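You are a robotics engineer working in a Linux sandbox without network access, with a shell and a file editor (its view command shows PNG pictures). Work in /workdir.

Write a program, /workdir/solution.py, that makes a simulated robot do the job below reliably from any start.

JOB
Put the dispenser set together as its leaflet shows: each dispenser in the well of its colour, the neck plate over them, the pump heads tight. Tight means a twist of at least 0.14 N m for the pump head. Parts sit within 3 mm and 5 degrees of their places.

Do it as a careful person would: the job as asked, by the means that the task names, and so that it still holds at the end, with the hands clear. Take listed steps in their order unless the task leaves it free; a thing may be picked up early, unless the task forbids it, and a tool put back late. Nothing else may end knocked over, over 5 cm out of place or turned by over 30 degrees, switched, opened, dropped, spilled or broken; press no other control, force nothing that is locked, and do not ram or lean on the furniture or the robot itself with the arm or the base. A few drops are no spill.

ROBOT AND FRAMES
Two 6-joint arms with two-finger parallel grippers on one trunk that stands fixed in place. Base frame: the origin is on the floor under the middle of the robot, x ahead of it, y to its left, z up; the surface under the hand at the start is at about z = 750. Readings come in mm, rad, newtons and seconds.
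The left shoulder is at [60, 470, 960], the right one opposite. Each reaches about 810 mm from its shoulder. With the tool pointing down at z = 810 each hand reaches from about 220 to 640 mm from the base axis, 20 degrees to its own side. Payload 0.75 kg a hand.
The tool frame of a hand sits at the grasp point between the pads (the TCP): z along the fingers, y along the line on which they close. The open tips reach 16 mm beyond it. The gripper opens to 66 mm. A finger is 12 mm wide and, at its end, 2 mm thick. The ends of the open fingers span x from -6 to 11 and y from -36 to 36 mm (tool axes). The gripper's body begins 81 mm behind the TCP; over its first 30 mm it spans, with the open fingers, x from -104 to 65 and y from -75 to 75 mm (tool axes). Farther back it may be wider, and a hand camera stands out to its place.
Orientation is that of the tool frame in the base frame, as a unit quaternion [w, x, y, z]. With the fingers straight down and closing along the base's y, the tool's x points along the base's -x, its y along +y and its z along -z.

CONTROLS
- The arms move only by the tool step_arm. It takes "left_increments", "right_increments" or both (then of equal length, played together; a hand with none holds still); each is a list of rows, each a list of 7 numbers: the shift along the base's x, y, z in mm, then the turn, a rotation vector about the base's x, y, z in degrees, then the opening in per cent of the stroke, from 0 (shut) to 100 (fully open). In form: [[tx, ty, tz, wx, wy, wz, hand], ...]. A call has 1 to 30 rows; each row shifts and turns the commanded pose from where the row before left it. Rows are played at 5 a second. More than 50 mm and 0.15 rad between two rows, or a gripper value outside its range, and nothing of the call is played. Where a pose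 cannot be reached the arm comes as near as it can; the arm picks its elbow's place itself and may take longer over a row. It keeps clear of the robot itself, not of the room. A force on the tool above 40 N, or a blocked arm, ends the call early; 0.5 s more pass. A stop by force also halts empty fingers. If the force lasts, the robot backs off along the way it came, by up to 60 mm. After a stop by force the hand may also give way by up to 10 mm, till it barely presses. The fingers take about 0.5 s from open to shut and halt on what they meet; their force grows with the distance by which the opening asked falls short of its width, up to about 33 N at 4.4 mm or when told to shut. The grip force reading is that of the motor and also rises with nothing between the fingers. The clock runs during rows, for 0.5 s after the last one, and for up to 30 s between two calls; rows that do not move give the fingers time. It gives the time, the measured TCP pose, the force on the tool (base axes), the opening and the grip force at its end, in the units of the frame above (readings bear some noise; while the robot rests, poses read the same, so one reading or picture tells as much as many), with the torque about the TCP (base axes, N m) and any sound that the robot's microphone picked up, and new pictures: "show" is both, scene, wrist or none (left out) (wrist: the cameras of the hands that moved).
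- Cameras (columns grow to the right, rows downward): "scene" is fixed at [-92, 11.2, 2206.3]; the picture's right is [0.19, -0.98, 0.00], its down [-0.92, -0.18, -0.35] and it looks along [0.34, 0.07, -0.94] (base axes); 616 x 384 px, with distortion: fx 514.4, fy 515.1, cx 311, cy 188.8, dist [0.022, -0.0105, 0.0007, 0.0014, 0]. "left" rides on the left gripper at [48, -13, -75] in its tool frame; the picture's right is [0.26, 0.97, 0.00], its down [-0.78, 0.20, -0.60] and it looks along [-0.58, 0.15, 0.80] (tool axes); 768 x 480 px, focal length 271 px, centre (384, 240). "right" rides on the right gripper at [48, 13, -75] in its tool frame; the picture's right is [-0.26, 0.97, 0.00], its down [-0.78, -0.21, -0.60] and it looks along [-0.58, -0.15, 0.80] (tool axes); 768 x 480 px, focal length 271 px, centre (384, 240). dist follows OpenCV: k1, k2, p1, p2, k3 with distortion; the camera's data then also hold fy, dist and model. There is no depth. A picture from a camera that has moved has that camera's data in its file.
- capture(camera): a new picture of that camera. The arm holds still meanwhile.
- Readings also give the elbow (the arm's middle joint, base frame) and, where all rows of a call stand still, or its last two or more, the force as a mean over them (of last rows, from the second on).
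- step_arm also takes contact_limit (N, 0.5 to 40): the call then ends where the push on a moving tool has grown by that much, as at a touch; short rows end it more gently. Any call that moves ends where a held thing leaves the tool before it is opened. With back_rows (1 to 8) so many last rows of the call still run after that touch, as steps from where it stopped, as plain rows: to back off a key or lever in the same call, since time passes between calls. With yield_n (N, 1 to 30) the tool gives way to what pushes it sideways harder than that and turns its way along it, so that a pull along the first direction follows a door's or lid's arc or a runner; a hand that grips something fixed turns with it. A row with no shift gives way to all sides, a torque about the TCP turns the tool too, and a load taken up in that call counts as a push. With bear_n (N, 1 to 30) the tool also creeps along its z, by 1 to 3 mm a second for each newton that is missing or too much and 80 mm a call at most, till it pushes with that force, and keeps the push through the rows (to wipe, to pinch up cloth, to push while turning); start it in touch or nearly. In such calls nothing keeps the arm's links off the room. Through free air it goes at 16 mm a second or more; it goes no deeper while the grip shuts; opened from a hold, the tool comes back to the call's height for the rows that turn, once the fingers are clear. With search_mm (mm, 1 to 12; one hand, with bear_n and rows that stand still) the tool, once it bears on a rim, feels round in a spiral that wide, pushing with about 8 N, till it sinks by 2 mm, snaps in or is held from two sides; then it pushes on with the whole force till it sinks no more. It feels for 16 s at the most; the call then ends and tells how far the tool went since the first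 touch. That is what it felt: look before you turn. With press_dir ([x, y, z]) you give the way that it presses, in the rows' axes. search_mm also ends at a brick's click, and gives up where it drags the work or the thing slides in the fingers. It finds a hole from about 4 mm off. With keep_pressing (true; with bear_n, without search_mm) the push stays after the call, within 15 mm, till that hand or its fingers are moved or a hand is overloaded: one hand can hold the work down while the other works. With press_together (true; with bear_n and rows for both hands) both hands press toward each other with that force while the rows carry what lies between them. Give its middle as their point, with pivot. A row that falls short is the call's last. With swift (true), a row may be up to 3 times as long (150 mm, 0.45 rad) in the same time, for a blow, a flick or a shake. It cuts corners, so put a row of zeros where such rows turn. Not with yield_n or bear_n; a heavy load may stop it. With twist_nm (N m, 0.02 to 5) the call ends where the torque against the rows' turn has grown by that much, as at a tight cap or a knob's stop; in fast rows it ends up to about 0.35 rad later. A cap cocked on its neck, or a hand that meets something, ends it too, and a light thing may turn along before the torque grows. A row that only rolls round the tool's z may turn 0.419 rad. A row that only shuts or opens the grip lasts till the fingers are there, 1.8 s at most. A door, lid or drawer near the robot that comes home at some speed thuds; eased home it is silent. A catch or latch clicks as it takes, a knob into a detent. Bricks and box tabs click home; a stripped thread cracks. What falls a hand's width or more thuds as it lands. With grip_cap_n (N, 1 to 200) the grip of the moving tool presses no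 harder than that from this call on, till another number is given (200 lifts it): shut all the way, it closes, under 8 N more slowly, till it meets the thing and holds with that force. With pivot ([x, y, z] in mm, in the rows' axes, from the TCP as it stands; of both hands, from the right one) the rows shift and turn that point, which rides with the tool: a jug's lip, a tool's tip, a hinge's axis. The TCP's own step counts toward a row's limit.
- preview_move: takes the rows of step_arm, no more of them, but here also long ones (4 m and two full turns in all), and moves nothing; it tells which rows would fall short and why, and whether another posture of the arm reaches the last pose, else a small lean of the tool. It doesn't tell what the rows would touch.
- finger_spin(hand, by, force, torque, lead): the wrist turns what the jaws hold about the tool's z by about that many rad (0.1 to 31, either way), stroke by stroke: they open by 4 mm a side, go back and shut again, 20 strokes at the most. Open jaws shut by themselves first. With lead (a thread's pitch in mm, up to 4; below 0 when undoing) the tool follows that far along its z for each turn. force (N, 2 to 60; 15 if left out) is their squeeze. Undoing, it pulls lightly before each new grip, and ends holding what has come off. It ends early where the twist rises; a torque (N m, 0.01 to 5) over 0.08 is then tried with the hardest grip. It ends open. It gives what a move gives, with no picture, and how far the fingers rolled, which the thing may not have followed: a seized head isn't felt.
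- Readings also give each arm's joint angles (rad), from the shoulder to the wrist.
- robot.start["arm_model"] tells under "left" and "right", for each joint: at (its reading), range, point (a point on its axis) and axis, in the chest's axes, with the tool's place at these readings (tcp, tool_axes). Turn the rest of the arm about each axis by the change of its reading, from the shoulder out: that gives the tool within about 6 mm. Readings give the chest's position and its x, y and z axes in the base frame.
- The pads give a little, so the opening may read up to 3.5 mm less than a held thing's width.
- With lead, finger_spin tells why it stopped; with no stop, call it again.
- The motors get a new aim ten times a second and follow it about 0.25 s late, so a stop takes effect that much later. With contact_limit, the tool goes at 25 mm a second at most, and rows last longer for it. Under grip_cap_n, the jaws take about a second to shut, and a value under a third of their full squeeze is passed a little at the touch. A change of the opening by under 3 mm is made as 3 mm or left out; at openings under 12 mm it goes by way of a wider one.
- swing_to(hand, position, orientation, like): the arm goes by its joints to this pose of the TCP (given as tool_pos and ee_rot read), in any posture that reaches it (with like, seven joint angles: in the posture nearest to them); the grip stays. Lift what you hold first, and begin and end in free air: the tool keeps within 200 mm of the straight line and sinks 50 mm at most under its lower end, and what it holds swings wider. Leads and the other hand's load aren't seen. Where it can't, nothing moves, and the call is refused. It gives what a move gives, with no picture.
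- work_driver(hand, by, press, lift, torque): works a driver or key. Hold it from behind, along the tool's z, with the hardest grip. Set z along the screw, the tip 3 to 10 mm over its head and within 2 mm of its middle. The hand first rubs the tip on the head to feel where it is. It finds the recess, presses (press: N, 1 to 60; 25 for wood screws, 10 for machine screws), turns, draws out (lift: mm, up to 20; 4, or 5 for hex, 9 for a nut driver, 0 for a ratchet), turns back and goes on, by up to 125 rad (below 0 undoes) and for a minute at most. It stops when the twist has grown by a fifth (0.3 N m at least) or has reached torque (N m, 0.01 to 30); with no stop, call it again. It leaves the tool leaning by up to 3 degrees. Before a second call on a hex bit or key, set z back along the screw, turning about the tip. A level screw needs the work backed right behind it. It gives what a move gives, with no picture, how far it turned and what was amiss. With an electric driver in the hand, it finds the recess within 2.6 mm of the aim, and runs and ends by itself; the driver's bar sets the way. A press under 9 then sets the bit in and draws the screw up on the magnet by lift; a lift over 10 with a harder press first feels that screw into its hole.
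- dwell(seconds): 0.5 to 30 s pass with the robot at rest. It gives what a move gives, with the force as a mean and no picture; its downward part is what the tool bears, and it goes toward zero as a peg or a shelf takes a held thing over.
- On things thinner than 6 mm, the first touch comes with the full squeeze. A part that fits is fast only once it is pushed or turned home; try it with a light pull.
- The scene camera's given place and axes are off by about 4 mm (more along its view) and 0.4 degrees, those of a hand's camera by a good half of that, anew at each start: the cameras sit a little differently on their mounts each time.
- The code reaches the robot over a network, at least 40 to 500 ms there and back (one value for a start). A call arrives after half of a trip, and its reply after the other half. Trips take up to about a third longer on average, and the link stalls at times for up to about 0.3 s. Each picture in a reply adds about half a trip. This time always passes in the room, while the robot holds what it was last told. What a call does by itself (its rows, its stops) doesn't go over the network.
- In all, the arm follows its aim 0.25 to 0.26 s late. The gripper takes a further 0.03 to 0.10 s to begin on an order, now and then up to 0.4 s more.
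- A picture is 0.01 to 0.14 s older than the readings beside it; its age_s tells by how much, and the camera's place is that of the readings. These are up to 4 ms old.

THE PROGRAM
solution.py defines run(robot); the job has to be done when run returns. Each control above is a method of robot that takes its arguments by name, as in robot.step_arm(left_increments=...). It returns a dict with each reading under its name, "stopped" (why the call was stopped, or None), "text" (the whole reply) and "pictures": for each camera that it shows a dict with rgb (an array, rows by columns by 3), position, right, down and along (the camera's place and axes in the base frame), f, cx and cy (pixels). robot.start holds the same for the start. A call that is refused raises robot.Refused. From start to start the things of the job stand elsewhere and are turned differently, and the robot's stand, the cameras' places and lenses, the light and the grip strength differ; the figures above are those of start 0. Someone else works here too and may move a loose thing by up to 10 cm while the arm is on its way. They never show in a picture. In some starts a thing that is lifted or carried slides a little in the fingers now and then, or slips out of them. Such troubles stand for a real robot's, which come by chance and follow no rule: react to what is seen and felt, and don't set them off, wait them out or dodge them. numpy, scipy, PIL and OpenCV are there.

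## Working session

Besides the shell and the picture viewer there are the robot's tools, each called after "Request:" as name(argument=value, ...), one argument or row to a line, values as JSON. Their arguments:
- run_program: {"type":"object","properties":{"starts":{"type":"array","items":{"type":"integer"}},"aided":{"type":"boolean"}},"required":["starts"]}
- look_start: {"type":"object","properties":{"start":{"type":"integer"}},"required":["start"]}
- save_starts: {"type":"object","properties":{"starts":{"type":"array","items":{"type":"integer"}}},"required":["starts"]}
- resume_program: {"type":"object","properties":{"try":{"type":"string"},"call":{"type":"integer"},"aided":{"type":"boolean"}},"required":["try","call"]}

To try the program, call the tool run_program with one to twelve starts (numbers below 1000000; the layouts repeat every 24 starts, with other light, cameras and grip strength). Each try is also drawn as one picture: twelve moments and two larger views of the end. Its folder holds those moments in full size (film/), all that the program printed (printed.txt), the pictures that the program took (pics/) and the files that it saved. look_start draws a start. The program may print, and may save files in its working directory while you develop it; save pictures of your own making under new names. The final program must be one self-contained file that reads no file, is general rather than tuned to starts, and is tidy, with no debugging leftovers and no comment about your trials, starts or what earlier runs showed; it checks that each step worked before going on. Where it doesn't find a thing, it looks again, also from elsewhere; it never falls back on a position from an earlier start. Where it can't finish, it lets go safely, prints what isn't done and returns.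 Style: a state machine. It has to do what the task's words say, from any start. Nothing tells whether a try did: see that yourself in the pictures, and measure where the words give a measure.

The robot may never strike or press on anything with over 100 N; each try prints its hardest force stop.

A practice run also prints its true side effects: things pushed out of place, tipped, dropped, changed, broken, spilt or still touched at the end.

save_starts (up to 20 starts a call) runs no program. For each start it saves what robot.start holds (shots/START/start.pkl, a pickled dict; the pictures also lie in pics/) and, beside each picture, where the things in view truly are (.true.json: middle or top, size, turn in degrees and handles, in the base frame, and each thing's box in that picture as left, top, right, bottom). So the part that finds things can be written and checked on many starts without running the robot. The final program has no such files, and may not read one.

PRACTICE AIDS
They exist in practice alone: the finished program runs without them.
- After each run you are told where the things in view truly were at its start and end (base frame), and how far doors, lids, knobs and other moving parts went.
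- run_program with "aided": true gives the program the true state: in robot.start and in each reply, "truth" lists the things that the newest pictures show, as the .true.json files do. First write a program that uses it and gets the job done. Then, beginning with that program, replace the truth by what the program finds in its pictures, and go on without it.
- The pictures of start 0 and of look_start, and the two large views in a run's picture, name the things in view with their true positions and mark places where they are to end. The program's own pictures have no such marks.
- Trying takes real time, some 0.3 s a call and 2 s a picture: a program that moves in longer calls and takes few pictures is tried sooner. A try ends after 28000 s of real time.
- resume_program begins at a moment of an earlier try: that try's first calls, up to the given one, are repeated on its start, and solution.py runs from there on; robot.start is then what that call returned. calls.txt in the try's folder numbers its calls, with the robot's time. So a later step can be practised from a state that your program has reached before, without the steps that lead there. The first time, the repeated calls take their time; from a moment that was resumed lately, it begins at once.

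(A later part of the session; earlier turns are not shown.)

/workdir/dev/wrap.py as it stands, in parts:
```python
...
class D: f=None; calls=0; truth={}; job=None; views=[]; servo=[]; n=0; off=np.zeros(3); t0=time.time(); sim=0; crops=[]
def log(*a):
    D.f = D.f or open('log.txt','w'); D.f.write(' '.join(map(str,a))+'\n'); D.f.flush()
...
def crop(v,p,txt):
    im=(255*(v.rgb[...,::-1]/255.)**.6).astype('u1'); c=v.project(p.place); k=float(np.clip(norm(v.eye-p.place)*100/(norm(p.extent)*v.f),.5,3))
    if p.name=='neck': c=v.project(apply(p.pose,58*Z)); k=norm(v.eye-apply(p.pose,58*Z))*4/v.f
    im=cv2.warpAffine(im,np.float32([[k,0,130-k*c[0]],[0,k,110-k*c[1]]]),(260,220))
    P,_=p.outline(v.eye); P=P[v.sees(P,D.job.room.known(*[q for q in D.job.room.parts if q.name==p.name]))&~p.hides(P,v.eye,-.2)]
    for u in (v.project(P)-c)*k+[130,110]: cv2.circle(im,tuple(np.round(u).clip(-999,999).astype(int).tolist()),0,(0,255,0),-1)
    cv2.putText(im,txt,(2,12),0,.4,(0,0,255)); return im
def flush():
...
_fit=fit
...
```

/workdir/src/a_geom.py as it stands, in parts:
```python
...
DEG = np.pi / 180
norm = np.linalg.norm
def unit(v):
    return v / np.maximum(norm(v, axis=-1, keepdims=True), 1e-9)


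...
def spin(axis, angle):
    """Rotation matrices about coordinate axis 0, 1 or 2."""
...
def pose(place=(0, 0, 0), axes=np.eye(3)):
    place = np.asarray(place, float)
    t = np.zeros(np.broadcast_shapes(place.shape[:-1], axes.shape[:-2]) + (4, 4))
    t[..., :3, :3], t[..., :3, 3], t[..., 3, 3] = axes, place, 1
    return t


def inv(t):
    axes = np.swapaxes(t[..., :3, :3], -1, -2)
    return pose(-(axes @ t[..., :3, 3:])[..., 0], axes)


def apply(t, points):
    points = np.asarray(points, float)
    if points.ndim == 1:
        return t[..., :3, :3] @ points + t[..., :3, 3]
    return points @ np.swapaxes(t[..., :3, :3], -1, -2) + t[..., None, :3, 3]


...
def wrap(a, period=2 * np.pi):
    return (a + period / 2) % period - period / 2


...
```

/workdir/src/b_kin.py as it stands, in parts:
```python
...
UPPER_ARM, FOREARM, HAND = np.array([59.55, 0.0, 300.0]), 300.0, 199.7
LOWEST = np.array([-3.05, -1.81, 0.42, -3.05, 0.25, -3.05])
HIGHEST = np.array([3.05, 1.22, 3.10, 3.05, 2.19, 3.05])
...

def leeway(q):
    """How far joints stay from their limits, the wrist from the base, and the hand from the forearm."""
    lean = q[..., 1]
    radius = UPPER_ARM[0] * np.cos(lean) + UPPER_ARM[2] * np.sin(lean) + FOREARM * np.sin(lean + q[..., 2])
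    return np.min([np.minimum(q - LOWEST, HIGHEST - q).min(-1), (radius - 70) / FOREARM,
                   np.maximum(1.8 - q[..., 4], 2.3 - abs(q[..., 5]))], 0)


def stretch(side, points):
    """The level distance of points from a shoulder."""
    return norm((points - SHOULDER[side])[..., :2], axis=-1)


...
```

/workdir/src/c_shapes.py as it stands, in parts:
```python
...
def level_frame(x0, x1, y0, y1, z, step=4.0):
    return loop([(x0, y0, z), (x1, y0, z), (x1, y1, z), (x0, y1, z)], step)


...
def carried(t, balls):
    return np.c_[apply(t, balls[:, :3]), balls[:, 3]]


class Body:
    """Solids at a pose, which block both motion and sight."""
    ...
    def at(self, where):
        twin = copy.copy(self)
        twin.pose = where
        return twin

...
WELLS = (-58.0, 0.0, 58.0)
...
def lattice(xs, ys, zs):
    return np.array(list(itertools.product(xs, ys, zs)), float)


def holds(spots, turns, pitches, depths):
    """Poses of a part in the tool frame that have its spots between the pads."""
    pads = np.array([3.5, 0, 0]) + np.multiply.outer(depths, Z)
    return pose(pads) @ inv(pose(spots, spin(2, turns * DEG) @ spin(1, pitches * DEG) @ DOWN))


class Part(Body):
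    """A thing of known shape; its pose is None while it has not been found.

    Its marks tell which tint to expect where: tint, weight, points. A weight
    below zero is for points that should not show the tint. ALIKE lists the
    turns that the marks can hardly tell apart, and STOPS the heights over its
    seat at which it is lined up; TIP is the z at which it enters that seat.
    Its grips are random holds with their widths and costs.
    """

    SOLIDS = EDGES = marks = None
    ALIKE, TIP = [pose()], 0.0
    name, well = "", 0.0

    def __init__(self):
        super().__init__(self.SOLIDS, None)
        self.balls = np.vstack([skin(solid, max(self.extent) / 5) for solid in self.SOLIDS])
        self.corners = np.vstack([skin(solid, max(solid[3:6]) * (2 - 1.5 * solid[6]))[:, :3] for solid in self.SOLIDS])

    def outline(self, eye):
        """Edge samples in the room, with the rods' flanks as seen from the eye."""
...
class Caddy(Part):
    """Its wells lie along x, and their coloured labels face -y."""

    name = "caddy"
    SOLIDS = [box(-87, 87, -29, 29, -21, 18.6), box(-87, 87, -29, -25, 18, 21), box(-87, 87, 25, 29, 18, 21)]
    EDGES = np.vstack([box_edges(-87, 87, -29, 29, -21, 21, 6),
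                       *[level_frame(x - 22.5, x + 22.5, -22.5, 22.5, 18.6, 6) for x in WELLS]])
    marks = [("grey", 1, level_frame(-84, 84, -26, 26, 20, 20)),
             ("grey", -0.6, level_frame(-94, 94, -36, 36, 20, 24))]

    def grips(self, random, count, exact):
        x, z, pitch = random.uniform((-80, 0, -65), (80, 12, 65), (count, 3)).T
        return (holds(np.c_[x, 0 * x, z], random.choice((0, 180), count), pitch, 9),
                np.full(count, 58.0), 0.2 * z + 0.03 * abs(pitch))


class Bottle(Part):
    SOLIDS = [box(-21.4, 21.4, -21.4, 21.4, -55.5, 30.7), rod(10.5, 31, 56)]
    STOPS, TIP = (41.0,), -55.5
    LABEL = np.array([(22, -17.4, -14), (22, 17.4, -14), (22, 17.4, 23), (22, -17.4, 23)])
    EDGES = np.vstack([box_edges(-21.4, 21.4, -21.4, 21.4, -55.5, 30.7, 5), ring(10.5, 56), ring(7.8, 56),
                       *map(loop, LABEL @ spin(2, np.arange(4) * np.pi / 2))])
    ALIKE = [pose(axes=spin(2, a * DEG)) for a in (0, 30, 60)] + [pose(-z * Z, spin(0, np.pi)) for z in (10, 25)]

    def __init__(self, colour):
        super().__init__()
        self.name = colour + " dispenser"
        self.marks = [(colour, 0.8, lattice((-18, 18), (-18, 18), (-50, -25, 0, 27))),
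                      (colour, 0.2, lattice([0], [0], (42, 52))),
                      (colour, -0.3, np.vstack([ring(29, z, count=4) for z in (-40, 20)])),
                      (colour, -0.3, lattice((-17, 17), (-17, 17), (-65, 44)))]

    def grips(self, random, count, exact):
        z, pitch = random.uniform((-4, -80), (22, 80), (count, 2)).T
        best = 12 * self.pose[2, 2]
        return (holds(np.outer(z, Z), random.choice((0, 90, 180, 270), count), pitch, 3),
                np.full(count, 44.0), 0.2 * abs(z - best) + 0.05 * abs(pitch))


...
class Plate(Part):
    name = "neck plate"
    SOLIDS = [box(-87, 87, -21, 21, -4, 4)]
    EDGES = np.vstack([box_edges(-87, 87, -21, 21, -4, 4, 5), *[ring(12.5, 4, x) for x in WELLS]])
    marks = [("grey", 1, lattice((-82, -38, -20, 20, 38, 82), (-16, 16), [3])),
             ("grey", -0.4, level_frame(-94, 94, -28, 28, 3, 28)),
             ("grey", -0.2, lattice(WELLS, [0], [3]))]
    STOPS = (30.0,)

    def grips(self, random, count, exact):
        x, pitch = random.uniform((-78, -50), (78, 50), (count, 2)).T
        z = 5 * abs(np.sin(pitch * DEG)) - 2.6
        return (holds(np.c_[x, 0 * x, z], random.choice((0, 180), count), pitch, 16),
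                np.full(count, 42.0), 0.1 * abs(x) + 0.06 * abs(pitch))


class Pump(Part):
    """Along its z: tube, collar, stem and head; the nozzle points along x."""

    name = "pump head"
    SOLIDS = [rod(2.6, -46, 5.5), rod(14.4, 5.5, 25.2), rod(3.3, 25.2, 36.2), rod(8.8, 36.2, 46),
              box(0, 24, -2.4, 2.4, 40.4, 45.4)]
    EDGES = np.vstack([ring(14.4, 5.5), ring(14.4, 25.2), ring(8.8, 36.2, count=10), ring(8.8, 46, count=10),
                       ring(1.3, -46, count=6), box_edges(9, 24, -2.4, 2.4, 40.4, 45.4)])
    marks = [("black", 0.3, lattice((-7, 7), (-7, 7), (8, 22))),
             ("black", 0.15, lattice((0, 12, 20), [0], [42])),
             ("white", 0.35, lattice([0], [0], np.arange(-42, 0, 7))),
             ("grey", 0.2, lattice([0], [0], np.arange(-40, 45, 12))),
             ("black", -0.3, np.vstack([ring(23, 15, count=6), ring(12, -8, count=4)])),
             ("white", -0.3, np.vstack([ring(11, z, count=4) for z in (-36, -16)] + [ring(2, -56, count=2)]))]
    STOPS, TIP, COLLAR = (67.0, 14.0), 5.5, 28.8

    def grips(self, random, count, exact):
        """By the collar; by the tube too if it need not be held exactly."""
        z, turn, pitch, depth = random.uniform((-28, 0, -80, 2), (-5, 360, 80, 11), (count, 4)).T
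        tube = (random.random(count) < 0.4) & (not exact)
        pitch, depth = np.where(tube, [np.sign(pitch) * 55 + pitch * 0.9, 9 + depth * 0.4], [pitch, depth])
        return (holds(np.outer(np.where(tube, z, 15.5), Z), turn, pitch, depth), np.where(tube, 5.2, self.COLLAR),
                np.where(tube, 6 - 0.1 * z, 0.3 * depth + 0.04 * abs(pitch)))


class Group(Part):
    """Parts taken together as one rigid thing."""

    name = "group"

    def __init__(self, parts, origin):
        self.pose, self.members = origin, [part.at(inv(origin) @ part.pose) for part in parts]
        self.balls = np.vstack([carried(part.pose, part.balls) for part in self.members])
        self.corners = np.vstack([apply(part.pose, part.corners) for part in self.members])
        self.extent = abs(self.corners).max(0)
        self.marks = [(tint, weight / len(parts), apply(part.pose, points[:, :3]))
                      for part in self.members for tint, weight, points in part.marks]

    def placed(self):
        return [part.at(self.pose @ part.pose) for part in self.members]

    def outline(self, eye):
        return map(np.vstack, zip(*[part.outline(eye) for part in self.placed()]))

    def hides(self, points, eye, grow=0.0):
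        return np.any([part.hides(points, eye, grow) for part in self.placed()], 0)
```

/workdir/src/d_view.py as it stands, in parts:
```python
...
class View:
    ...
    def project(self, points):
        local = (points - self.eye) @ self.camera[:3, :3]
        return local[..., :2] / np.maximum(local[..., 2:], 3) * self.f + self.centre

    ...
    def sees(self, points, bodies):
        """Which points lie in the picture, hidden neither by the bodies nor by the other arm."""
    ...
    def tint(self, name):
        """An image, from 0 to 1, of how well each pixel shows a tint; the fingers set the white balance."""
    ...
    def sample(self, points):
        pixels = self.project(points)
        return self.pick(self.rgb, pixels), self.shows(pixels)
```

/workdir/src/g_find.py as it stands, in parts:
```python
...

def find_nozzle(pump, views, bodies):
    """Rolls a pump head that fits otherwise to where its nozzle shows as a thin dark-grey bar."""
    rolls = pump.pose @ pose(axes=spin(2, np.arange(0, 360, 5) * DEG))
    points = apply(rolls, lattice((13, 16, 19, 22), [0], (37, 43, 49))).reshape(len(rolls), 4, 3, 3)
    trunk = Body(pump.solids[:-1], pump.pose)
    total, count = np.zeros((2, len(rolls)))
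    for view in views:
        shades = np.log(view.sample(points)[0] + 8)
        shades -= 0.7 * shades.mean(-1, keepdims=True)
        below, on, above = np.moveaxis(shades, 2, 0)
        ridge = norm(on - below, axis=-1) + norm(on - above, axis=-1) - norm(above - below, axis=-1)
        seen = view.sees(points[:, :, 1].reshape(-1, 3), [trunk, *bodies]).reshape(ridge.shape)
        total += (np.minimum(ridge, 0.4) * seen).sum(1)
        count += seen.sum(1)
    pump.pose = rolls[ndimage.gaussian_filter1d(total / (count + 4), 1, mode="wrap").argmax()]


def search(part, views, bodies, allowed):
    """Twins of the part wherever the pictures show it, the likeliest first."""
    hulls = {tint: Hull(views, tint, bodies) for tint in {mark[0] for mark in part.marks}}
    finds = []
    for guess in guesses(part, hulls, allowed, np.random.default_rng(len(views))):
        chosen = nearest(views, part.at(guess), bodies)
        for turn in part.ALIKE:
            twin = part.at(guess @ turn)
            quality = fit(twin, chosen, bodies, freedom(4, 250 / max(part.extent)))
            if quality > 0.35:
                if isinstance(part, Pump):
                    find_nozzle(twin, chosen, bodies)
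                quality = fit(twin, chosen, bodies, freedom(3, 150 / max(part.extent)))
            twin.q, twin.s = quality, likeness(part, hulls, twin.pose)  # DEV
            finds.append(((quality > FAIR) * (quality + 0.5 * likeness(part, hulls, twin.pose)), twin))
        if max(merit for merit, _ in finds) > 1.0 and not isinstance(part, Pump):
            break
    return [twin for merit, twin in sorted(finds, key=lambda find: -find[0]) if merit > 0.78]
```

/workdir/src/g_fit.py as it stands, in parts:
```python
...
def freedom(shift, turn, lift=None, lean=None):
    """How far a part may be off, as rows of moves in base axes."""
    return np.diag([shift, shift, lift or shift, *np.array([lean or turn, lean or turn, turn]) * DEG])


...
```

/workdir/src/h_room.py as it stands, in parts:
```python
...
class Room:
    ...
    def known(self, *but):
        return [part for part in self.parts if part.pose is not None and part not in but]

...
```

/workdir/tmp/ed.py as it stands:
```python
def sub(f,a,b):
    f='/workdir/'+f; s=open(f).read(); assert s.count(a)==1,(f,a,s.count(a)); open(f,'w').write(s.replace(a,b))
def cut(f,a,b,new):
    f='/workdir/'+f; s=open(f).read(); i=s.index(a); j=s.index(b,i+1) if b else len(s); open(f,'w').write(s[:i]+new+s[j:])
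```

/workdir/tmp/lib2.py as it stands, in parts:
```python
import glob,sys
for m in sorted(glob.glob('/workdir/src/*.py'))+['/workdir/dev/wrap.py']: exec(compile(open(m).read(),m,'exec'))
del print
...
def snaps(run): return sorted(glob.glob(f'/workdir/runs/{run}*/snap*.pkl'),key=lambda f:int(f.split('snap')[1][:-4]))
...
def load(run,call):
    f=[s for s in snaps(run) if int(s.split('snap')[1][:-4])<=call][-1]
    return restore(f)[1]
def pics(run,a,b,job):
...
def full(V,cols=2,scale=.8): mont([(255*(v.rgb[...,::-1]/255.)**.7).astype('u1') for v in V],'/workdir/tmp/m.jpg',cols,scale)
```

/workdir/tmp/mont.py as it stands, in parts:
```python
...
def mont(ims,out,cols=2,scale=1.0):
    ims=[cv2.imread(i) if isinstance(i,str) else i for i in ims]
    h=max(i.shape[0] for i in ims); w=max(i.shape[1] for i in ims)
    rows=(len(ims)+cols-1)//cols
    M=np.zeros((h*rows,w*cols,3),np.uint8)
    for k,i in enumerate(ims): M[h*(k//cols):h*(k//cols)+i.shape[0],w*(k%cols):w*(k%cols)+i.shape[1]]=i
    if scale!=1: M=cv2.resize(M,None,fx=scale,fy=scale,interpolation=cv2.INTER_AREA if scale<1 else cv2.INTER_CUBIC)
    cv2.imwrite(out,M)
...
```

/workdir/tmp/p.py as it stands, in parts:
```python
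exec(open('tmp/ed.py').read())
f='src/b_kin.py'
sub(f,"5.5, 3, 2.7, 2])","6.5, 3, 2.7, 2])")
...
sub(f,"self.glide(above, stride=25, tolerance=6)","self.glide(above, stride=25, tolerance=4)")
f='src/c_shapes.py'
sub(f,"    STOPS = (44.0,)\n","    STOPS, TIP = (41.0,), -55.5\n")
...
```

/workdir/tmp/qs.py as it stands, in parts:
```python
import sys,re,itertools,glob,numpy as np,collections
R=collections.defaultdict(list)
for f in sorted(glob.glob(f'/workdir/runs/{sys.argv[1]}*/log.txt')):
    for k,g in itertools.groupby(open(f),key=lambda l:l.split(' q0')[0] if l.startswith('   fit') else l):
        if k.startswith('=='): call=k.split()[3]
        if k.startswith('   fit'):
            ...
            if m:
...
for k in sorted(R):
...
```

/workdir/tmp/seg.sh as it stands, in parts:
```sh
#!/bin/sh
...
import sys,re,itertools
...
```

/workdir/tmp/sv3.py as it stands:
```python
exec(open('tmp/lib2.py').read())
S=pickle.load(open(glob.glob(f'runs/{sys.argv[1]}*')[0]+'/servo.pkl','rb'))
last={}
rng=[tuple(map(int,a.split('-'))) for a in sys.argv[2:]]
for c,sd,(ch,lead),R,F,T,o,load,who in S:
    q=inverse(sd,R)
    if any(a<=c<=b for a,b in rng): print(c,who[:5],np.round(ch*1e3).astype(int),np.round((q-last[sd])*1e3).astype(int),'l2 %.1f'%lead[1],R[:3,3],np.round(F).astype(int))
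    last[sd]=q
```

View /workdir/tmp/m.jpg

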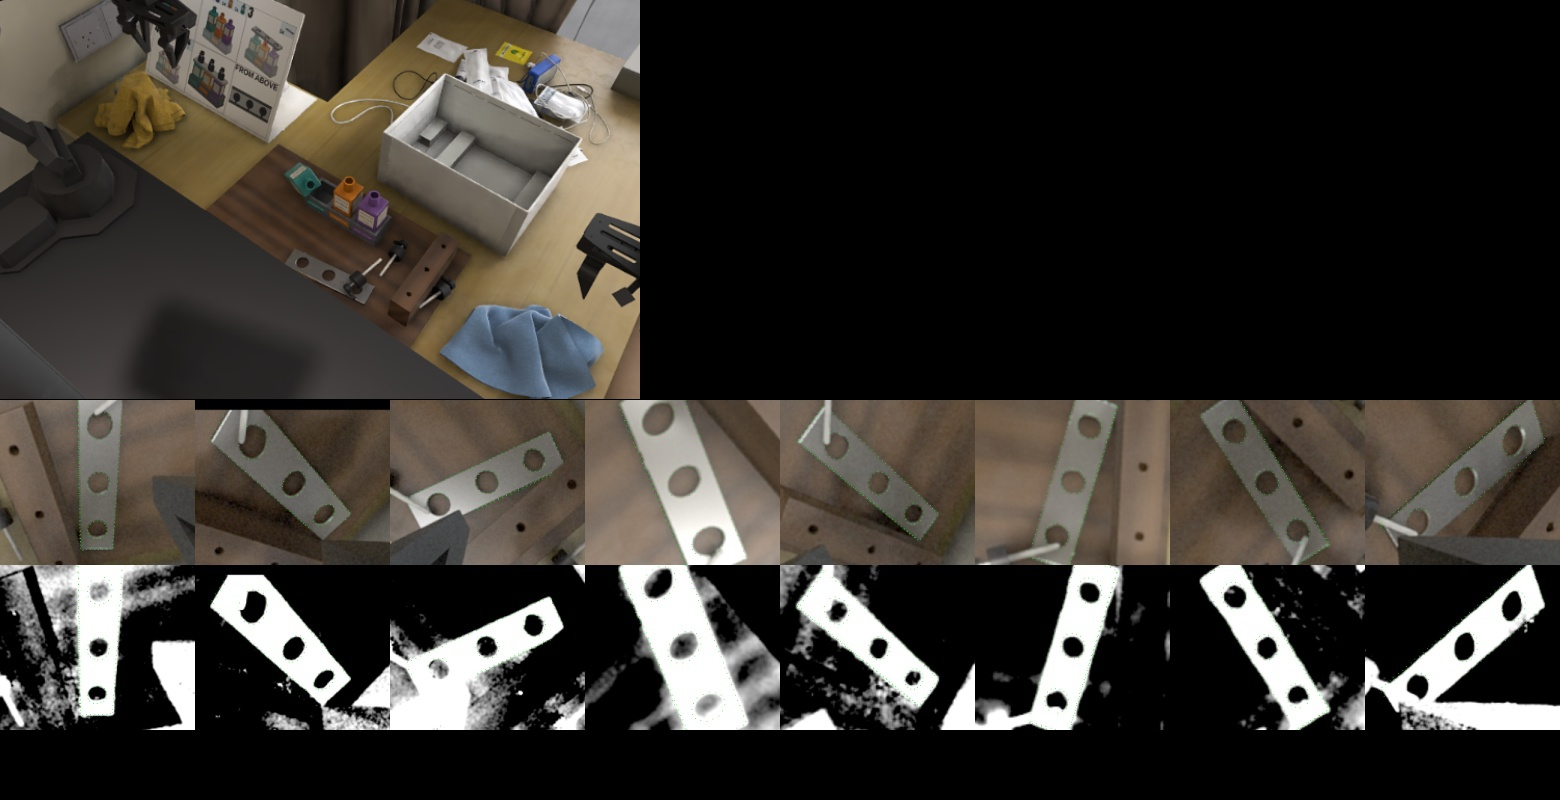

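```bash
cd /workdir && python3 tmp/sv3.py 027_start55 1552-1556; python3 tmp/sv3.py 027_start51 968-981 | cut -c1-130; grep -A1 "STOP 1555" runs/027_start55/log.txt | cut -c1-400
```

```text
1552 grip [0 0 0 0 0 0] [ 0 -1  3  0 -4 -2] l2 1.0 [408.2 199.6 883. ] [ 1 -1  3]
1553 roll [  0   0   0   0   0 361] [ -4   0   0  -3  -6 305] l2 1.0 [407.6 197.2 882.8] [ 2 -4  6]
1554 roll [2 0 0 1 2 9] [ 0  0  0  0  0 14] l2 1.0 [407.5 197.1 882.8] [ 2 -4  4]
1555 grip [0 0 0 0 0 0] [ 0  0  0  0  0 -2] l2 1.0 [407.4 197.  882.8] [ 0  1 -1]
1556 glide [  3 -51   0   2  15  20] [  9 -35  14   0  -2  23] l2 -1.0 [408.4 201.4 894.2] [ 5 -4 -2]
968 glide [11  0  0  2 57 27] [10  1 -2 -6 35 32] l2 0.9 [532.4 149.2 791.7] [ 0 -3  1]
969 glide [  0 -73 104 -29 -53  61] [  4 -42  88 -30 -42  52] l2 -1.0 [521.7 155.7 791.4] [12 -8 -3]
970 glide [  1 -24  50  -3  -8  48] [  2 -26  49  -3 -11  19] l2 -1.0 [513.3 161.1 791.4] [13 -8 -4]
971 glide [  6 -17  40  -7   2  68] [  6 -19  38  -9  -1  41] l2 -1.0 [506.3 166.5 791.4] [12 -8 -3]
972 glide [  3 -17  40  -6   2  65] [  4 -19  35  -2   3  49] l2 -1.0 [498.8 171.9 791.6] [13 -8 -4]
973 glide [  3 -16  42  -9  -3  53] [  4 -23  48 -12  -7  59] l2 -1.0 [489.5 177.4 791.4] [14 -8  0]
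974 glide [  3 -10  30  -1   4  30] [  3 -16  32  -7  -5  28] l2 -1.0 [483.2 181.2 791.2] [14 -8  0]
975 glide [  6 -11  32   2  10  38] [  6 -12  25   7  21  34] l2 -1.0 [474.2 187.3 790.5] [10 -7  2]
976 glide [  3 -16  41  -9 -15  39] [  1 -17  34 -11 -20  32] l2 -1.0 [470.  190.2 790.8] [ 16 -10   0]
977 glide [  7 -15  41   1  13  41] [  6 -17  35  -2   5  41] l2 -1.0 [461.4 196.3 790.2] [16 -9  1]
978 glide [-1  0  7  1  0  1] [ 1 -4  8 -2  1  7] l2 -0.8 [459.5 197.5 790.1] [11 -8  3]
979 grip [0 0 0 0 0 0] [ 0  1  8 28 14 60] l2 -0.8 [453.5 202.5 786.1] [ 6 -2  2]
980 glide [ 16 -26   0  20  31  -9] [ 6 -7 10 10 21  5] l2 -1.0 [448.3 207.1 786.8] [ 8 -5 -4]
981 glide [-8 17 10 -5 -6 14] [ 1 -1  7 -6 -6  8] l2 0.2 [447.5 207.7 785.8] [10 -3  2]
 41 42  STOP 1555 None left hand out of reach, approached as far as the arm can: row 1 (row 1: the arm can't take that pose from this posture; short by 0.0 mm and 0.052 rad)
   glide l 50mm to [408.6 201.7 927.7] calls 4 left 1.6 dF [ 1.  -1.6 -2.5] o40.4 #1559
```

```bash
cd /workdir && grep -n "== screw" runs/027_start55/log.txt | tail -1; tmp/seg.sh 027_start55 1540 4 | grep -v "calls 0" | head -30;  tmp/seg.sh 027_start55 1561 3 | grep -v "calls 0" | head -30
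```

```text
968:== screw call 1544 sim 3272.1 real 3935 cpu 238
== choose call 1561 sim 3296.5 real 3963 cpu 239
 plan 0.5 left orange merit 21 w44/64 from [429.9 149.9 816.5] tilt 2 to [429.8 149.4 819.6] tilt 1 at [ 3.5 -0. 21.1]
== pick call 1561 sim 3296.5 real 3999 cpu 273
 fit refit orange n2 q0.74 d[-1.3 -0.8 1.3][ 0.5 -0.6 1. ] err[-0.6 -0.4 0.6] tilt 1.4/0 z822.0
 fit refit pump head n2 q0.67 d[0.6 0.1 0.1][ 0.1 -0.7 3.2] err[ 0.4 -9.1 1.2] tilt 0.6/0 z857.0
 glide l 47mm to [431.7 145.9 888.7] calls 3 left 0.8 dF [ 0.6 -0.6 -0.9] o66.0 #1573
 fit refit orange n2 q0.72 d[0. 0. 0.][ 0. -0.1 0.1] err[-0.6 -0.4 0.7] tilt 1.3/0 z822.0
 glide l 49mm to [430.4 146. 838.8] calls 4 left 1.3 dF [-0.3 -0.3 0.1] o66.0 #1578
== lift call 1579 sim 3364.2 real 4050 cpu 275
 glide l 45mm to [430. 146.4 882.2] calls 2 left 41.2 dF [ 9.2 -7.4 -7.9] o43.5 #1581
 glide l 139mm to [403.2 169.9 976.1] calls 6 left 0.9 dF [-5.5 4.7 -4. ] o43.5 #1587
 fit measure_hold orange n1 q0.37 d[ 0.2 -2.1 2.3][-3.1 -1.4 0.5] err[ 6.5 -16.4 5. ] tilt 28.1/0 z960.0 x28
PRINT LIFT: the orange does not lie in the fingers as it should
== recover call 1588 sim 3375.7 real 4087 cpu 276
 glide l 30mm to [ 403.8 169.3 1006.1] calls 2 left 0.6 dF [0.8 0.1 0.1] o43.5 #1590
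```

```bash
cd /workdir && python3 - <<'E'
exec(open('tmp/ed.py').read())
# --- kinematics
cut('src/b_kin.py','def leeway(q):','def stretch(','''def leeway(q):
    """How far joints stay from their limits, the wrist from the base, the hand
    from the forearm, and the elbow from sticking out beside the robot."""
    lean = q[..., 1]
    elbow = UPPER_ARM[0] * np.cos(lean) + UPPER_ARM[2] * np.sin(lean)
    wrist = elbow + FOREARM * np.sin(lean + q[..., 2])
    return np.min([np.minimum(q - LOWEST, HIGHEST - q).min(-1), (wrist - 70) / FOREARM,
                   np.maximum(1.8 - q[..., 4], 2.3 - abs(q[..., 5])),
                   (125 + elbow * abs(np.sin(q[..., 0]))) / FOREARM], 0)


''')
# --- shapes
sub('src/c_shapes.py','''    marks = [("grey", 1, level_frame(-84''','''    ALIKE = [pose(x * X) for x in sorted(WELLS, key=abs)]
    marks = [("grey", 1, level_frame(-84''')
sub('src/c_shapes.py','    STOPS = (30.0,)\n','    ALIKE, STOPS, CAUGHT = Caddy.ALIKE, (30.0,), 16.0\n')
sub('src/c_shapes.py','STOPS, TIP = (41.0,), -55.5','STOPS, CAUGHT, TIP = (38.0,), 35.0, -55.5')
sub('src/c_shapes.py','STOPS, TIP, COLLAR = (67.0, 14.0), 5.5, 28.8','STOPS, CAUGHT, TIP, COLLAR = (67.0, 14.0), 22.0, 5.5, 28.8')
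cut('src/c_shapes.py','    below zero is for points','    """\n\n    SOLIDS = EDGES','''    below zero is for points that should not show the tint. ALIKE lists the
    moves that the marks can hardly tell apart. STOPS are the heights over its
    seat at which it is lined up, below CAUGHT the seat guides it, and TIP is
    the z at which it enters. Its grips are random holds with widths and costs.
''')
sub('src/c_shapes.py','''        z, pitch = random.uniform((-4, -80), (22, 80), (count, 2)).T
        best = 12 * self.pose[2, 2]
        return (holds(np.outer(z, Z), random.choice((0, 90, 180, 270), count), pitch, 3),
                np.full(count, 44.0), 0.2 * abs(z - best) + 0.05 * abs(pitch))''','''        """By the upper half; anywhere if it need not go into a well."""
        z, pitch = random.uniform((-4, 0) if exact else (-48, 0), (20, 80 if exact else 165), (count, 2)).T
        best = 14 * self.pose[2, 2] - 6
        return (holds(np.outer(z, Z), random.choice((0, 90, 180, 270), count), pitch * random.choice((-1, 1), count), 3),
                np.full(count, 44.0), 0.25 * abs(z - best) + 0.05 * pitch * exact)''')
cut('src/c_shapes.py','class Group(Part):','    def placed(','''class Group(Part):
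    """Parts taken together as one rigid thing."""

    def __init__(self, parts, origin, name="room"):
        self.name, self.pose, self.parts = name, origin, parts
        self.members = [part.at(inv(origin) @ part.pose) for part in parts]
        self.balls = np.vstack([carried(part.pose, part.balls) for part in self.members])
        self.corners = np.vstack([apply(part.pose, part.corners) for part in self.members])
        self.extent = abs(self.corners).max(0)

''')
# --- nozzle
cut('src/g_find.py','def find_nozzle(','def search(','''def find_nozzle(pump, views, bodies):
    """Rolls a pump head that fits otherwise to where its nozzle shows as a thin dark-grey bar."""
    rolls = pump.pose @ pose(axes=spin(2, np.arange(0, 360, 5) * DEG))
    points = apply(rolls, lattice((13, 16, 19, 22), [0], [43]))
    trunk = Body(pump.solids[:-1], pump.pose)
    total, count = np.zeros((2, len(rolls)))
    for view in views:
        across = unit(np.cross(rolls[:, None, :3, 0], points - view.eye))
        shades = np.log(view.sample(points + np.multiply.outer((-5.5, 0, 5.5), across))[0] + 8)
        left, on, right = shades - 0.7 * shades.mean(-1, keepdims=True)
        ridge = norm(on - left, axis=-1) + norm(on - right, axis=-1) - norm(right - left, axis=-1)
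        seen = view.sees(points.reshape(-1, 3), [trunk, *bodies]).reshape(ridge.shape)
        total += (np.minimum(ridge, 0.4) * seen).sum(1)
        count += seen.sum(1)
    pump.pose = rolls[ndimage.gaussian_filter1d(total / (count + 4), 1, mode="wrap").argmax()]


''')
E
cat > tmp/a7.py <<'E'
exec(open('/workdir/tmp/lib2.py').read())
ims=[]
for r in (50,53,55):
    run=f'027_start{r}'
    for f in snaps(run):
        name,job,off,c=pickle.load(open(f,'rb')); D.job=job
        if name!='screw': continue
        V=pics(run,c-12,c,job)[-2:]
        for W in [V]+[[v] for v in pics(run,c+1,c+75,job)[:3] if norm(v.eye-job.pump.place)<175]:
            p=job.pump.at(job.pump.pose); _fit(p,W,job.room.known(job.pump),freedom(1,.3,3)); find_nozzle(p,W,job.room.known(job.pump))
            ims.append(crop(W[0],p,f'{r} {W[0].call} {len(W)}'))
mont(ims,'/workdir/tmp/m.jpg',8,.75)
E
python3 tmp/a7.py
```

```text
(no output)
```

View /workdir/tmp/m.jpg

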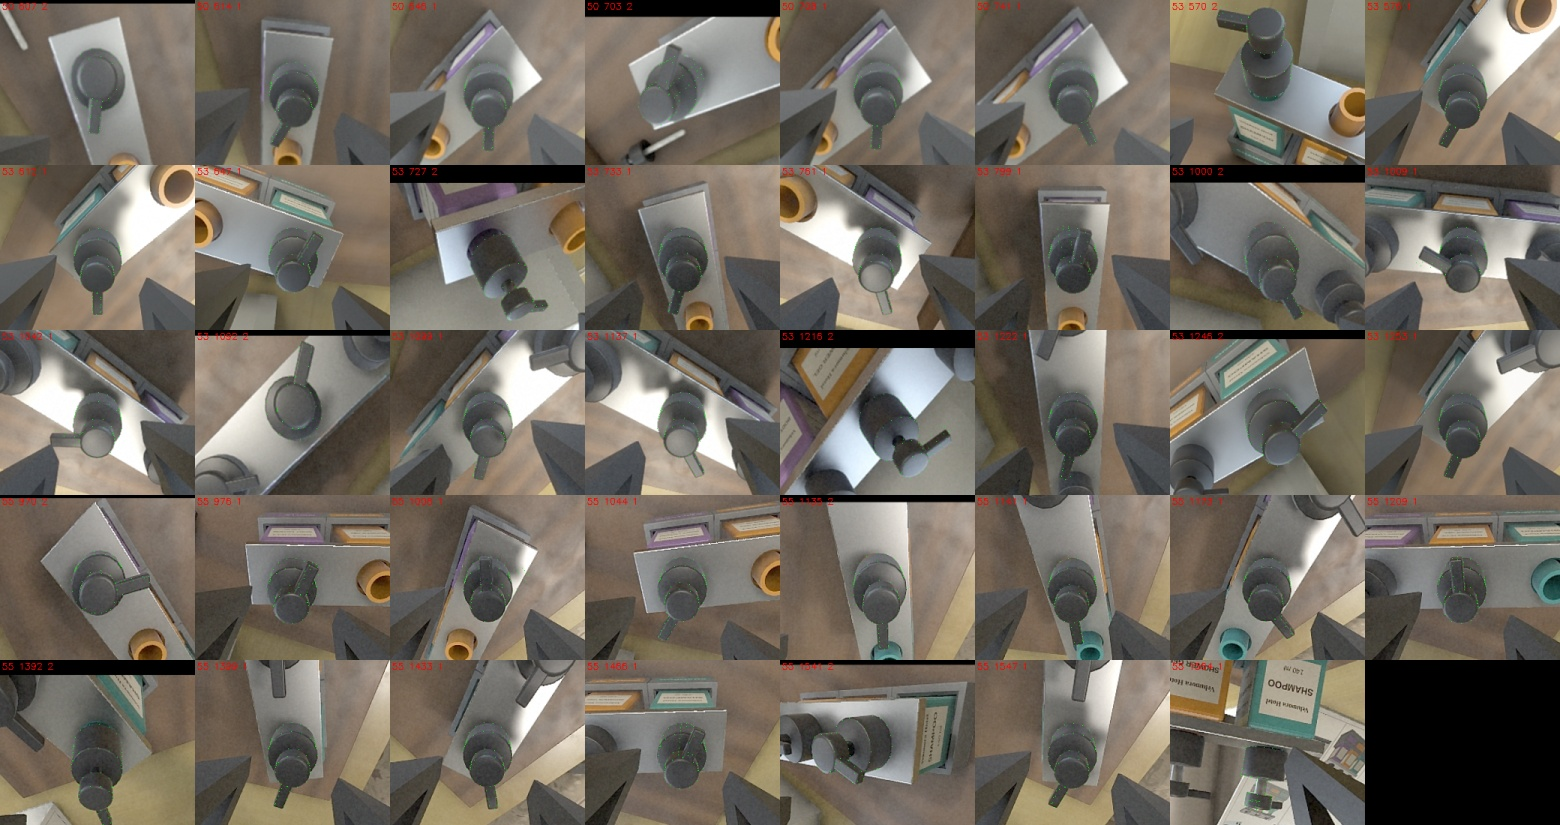

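```bash
cd /workdir && python3 - <<'E'
exec(open('tmp/ed.py').read())
sub('dev/wrap.py',"    cv2.putText(im,txt,","    if p.name=='pump head': cv2.circle(im,tuple(np.round((v.project(apply(p.pose,[24,0,43]))-c)*k+[130,110]).clip(-999,999).astype(int).tolist()),4,(0,0,255),-1)\n    cv2.putText(im,txt,")
E
sed -i 's/,8,.75)/,10,.5)/' tmp/a7.py; python3 tmp/a7.py
```

```text
(no output)
```

View /workdir/tmp/m.jpg

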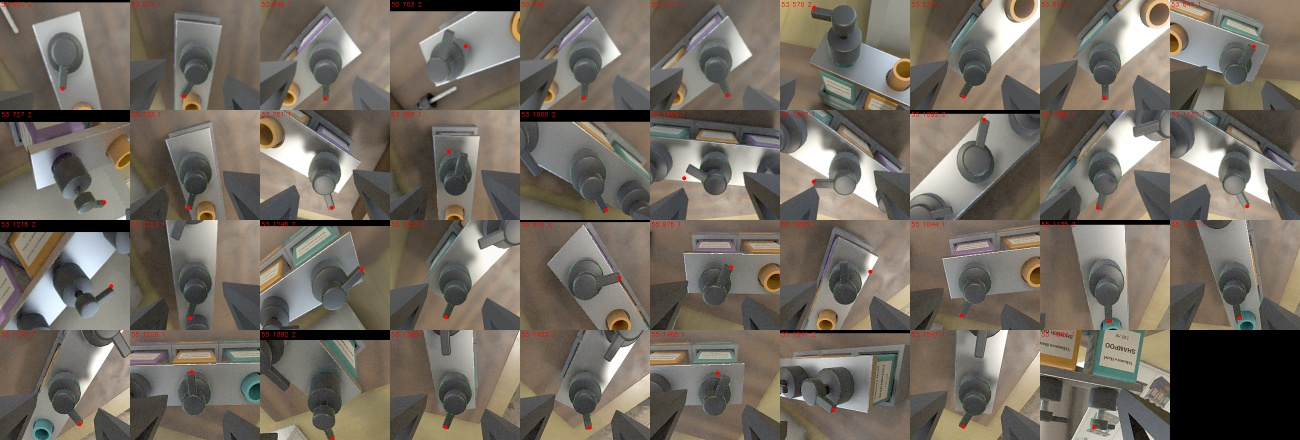

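```bash
cd /workdir && python3 - <<'E'
exec(open('tmp/ed.py').read())
cut('src/g_find.py','def find_nozzle(','def search(','''def find_nozzle(pump, views, bodies):
    """Rolls a pump head that fits otherwise to where both flanks of its nozzle lie on edges."""
    rolls = pump.pose @ pose(axes=spin(2, np.arange(0, 360, 2) * DEG))
    points = apply(rolls, lattice(np.arange(11, 23, 1.5), [0], [43]))
    trunk = Body(pump.solids[:-1], pump.pose)
    total, count = np.zeros((2, len(rolls)))
    for view in views:
        along = rolls[:, None, :3, 0]
        across = unit(np.cross(along, points - view.eye))
        half = 2.4 * abs(across @ rolls[:, :3, 1:3]).sum(-1, keepdims=True)
        pixel = 1.5 * norm(view.eye - pump.place) / view.f
        flanks = np.array([points - half * across, points + half * across])
        sharp, rough = (norm(np.subtract(*[np.log(view.sample(flanks + step * way)[0] + 8) for step in (pixel, -pixel)]),
                             axis=-1) for way in (across, along))
        seen = view.sees(points.reshape(-1, 3), [trunk, *bodies]).reshape(points.shape[:2])
        total += (np.sqrt((sharp - 2 * rough).clip(0, 0.5)) * seen).sum(-1).min(0)
        count += seen.sum(1)
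    pump.pose = rolls[ndimage.gaussian_filter1d(total / (count + 6), 1.5, mode="wrap").argmax()]


''')
E
python3 tmp/a7.py
```

```text
(no output)
```

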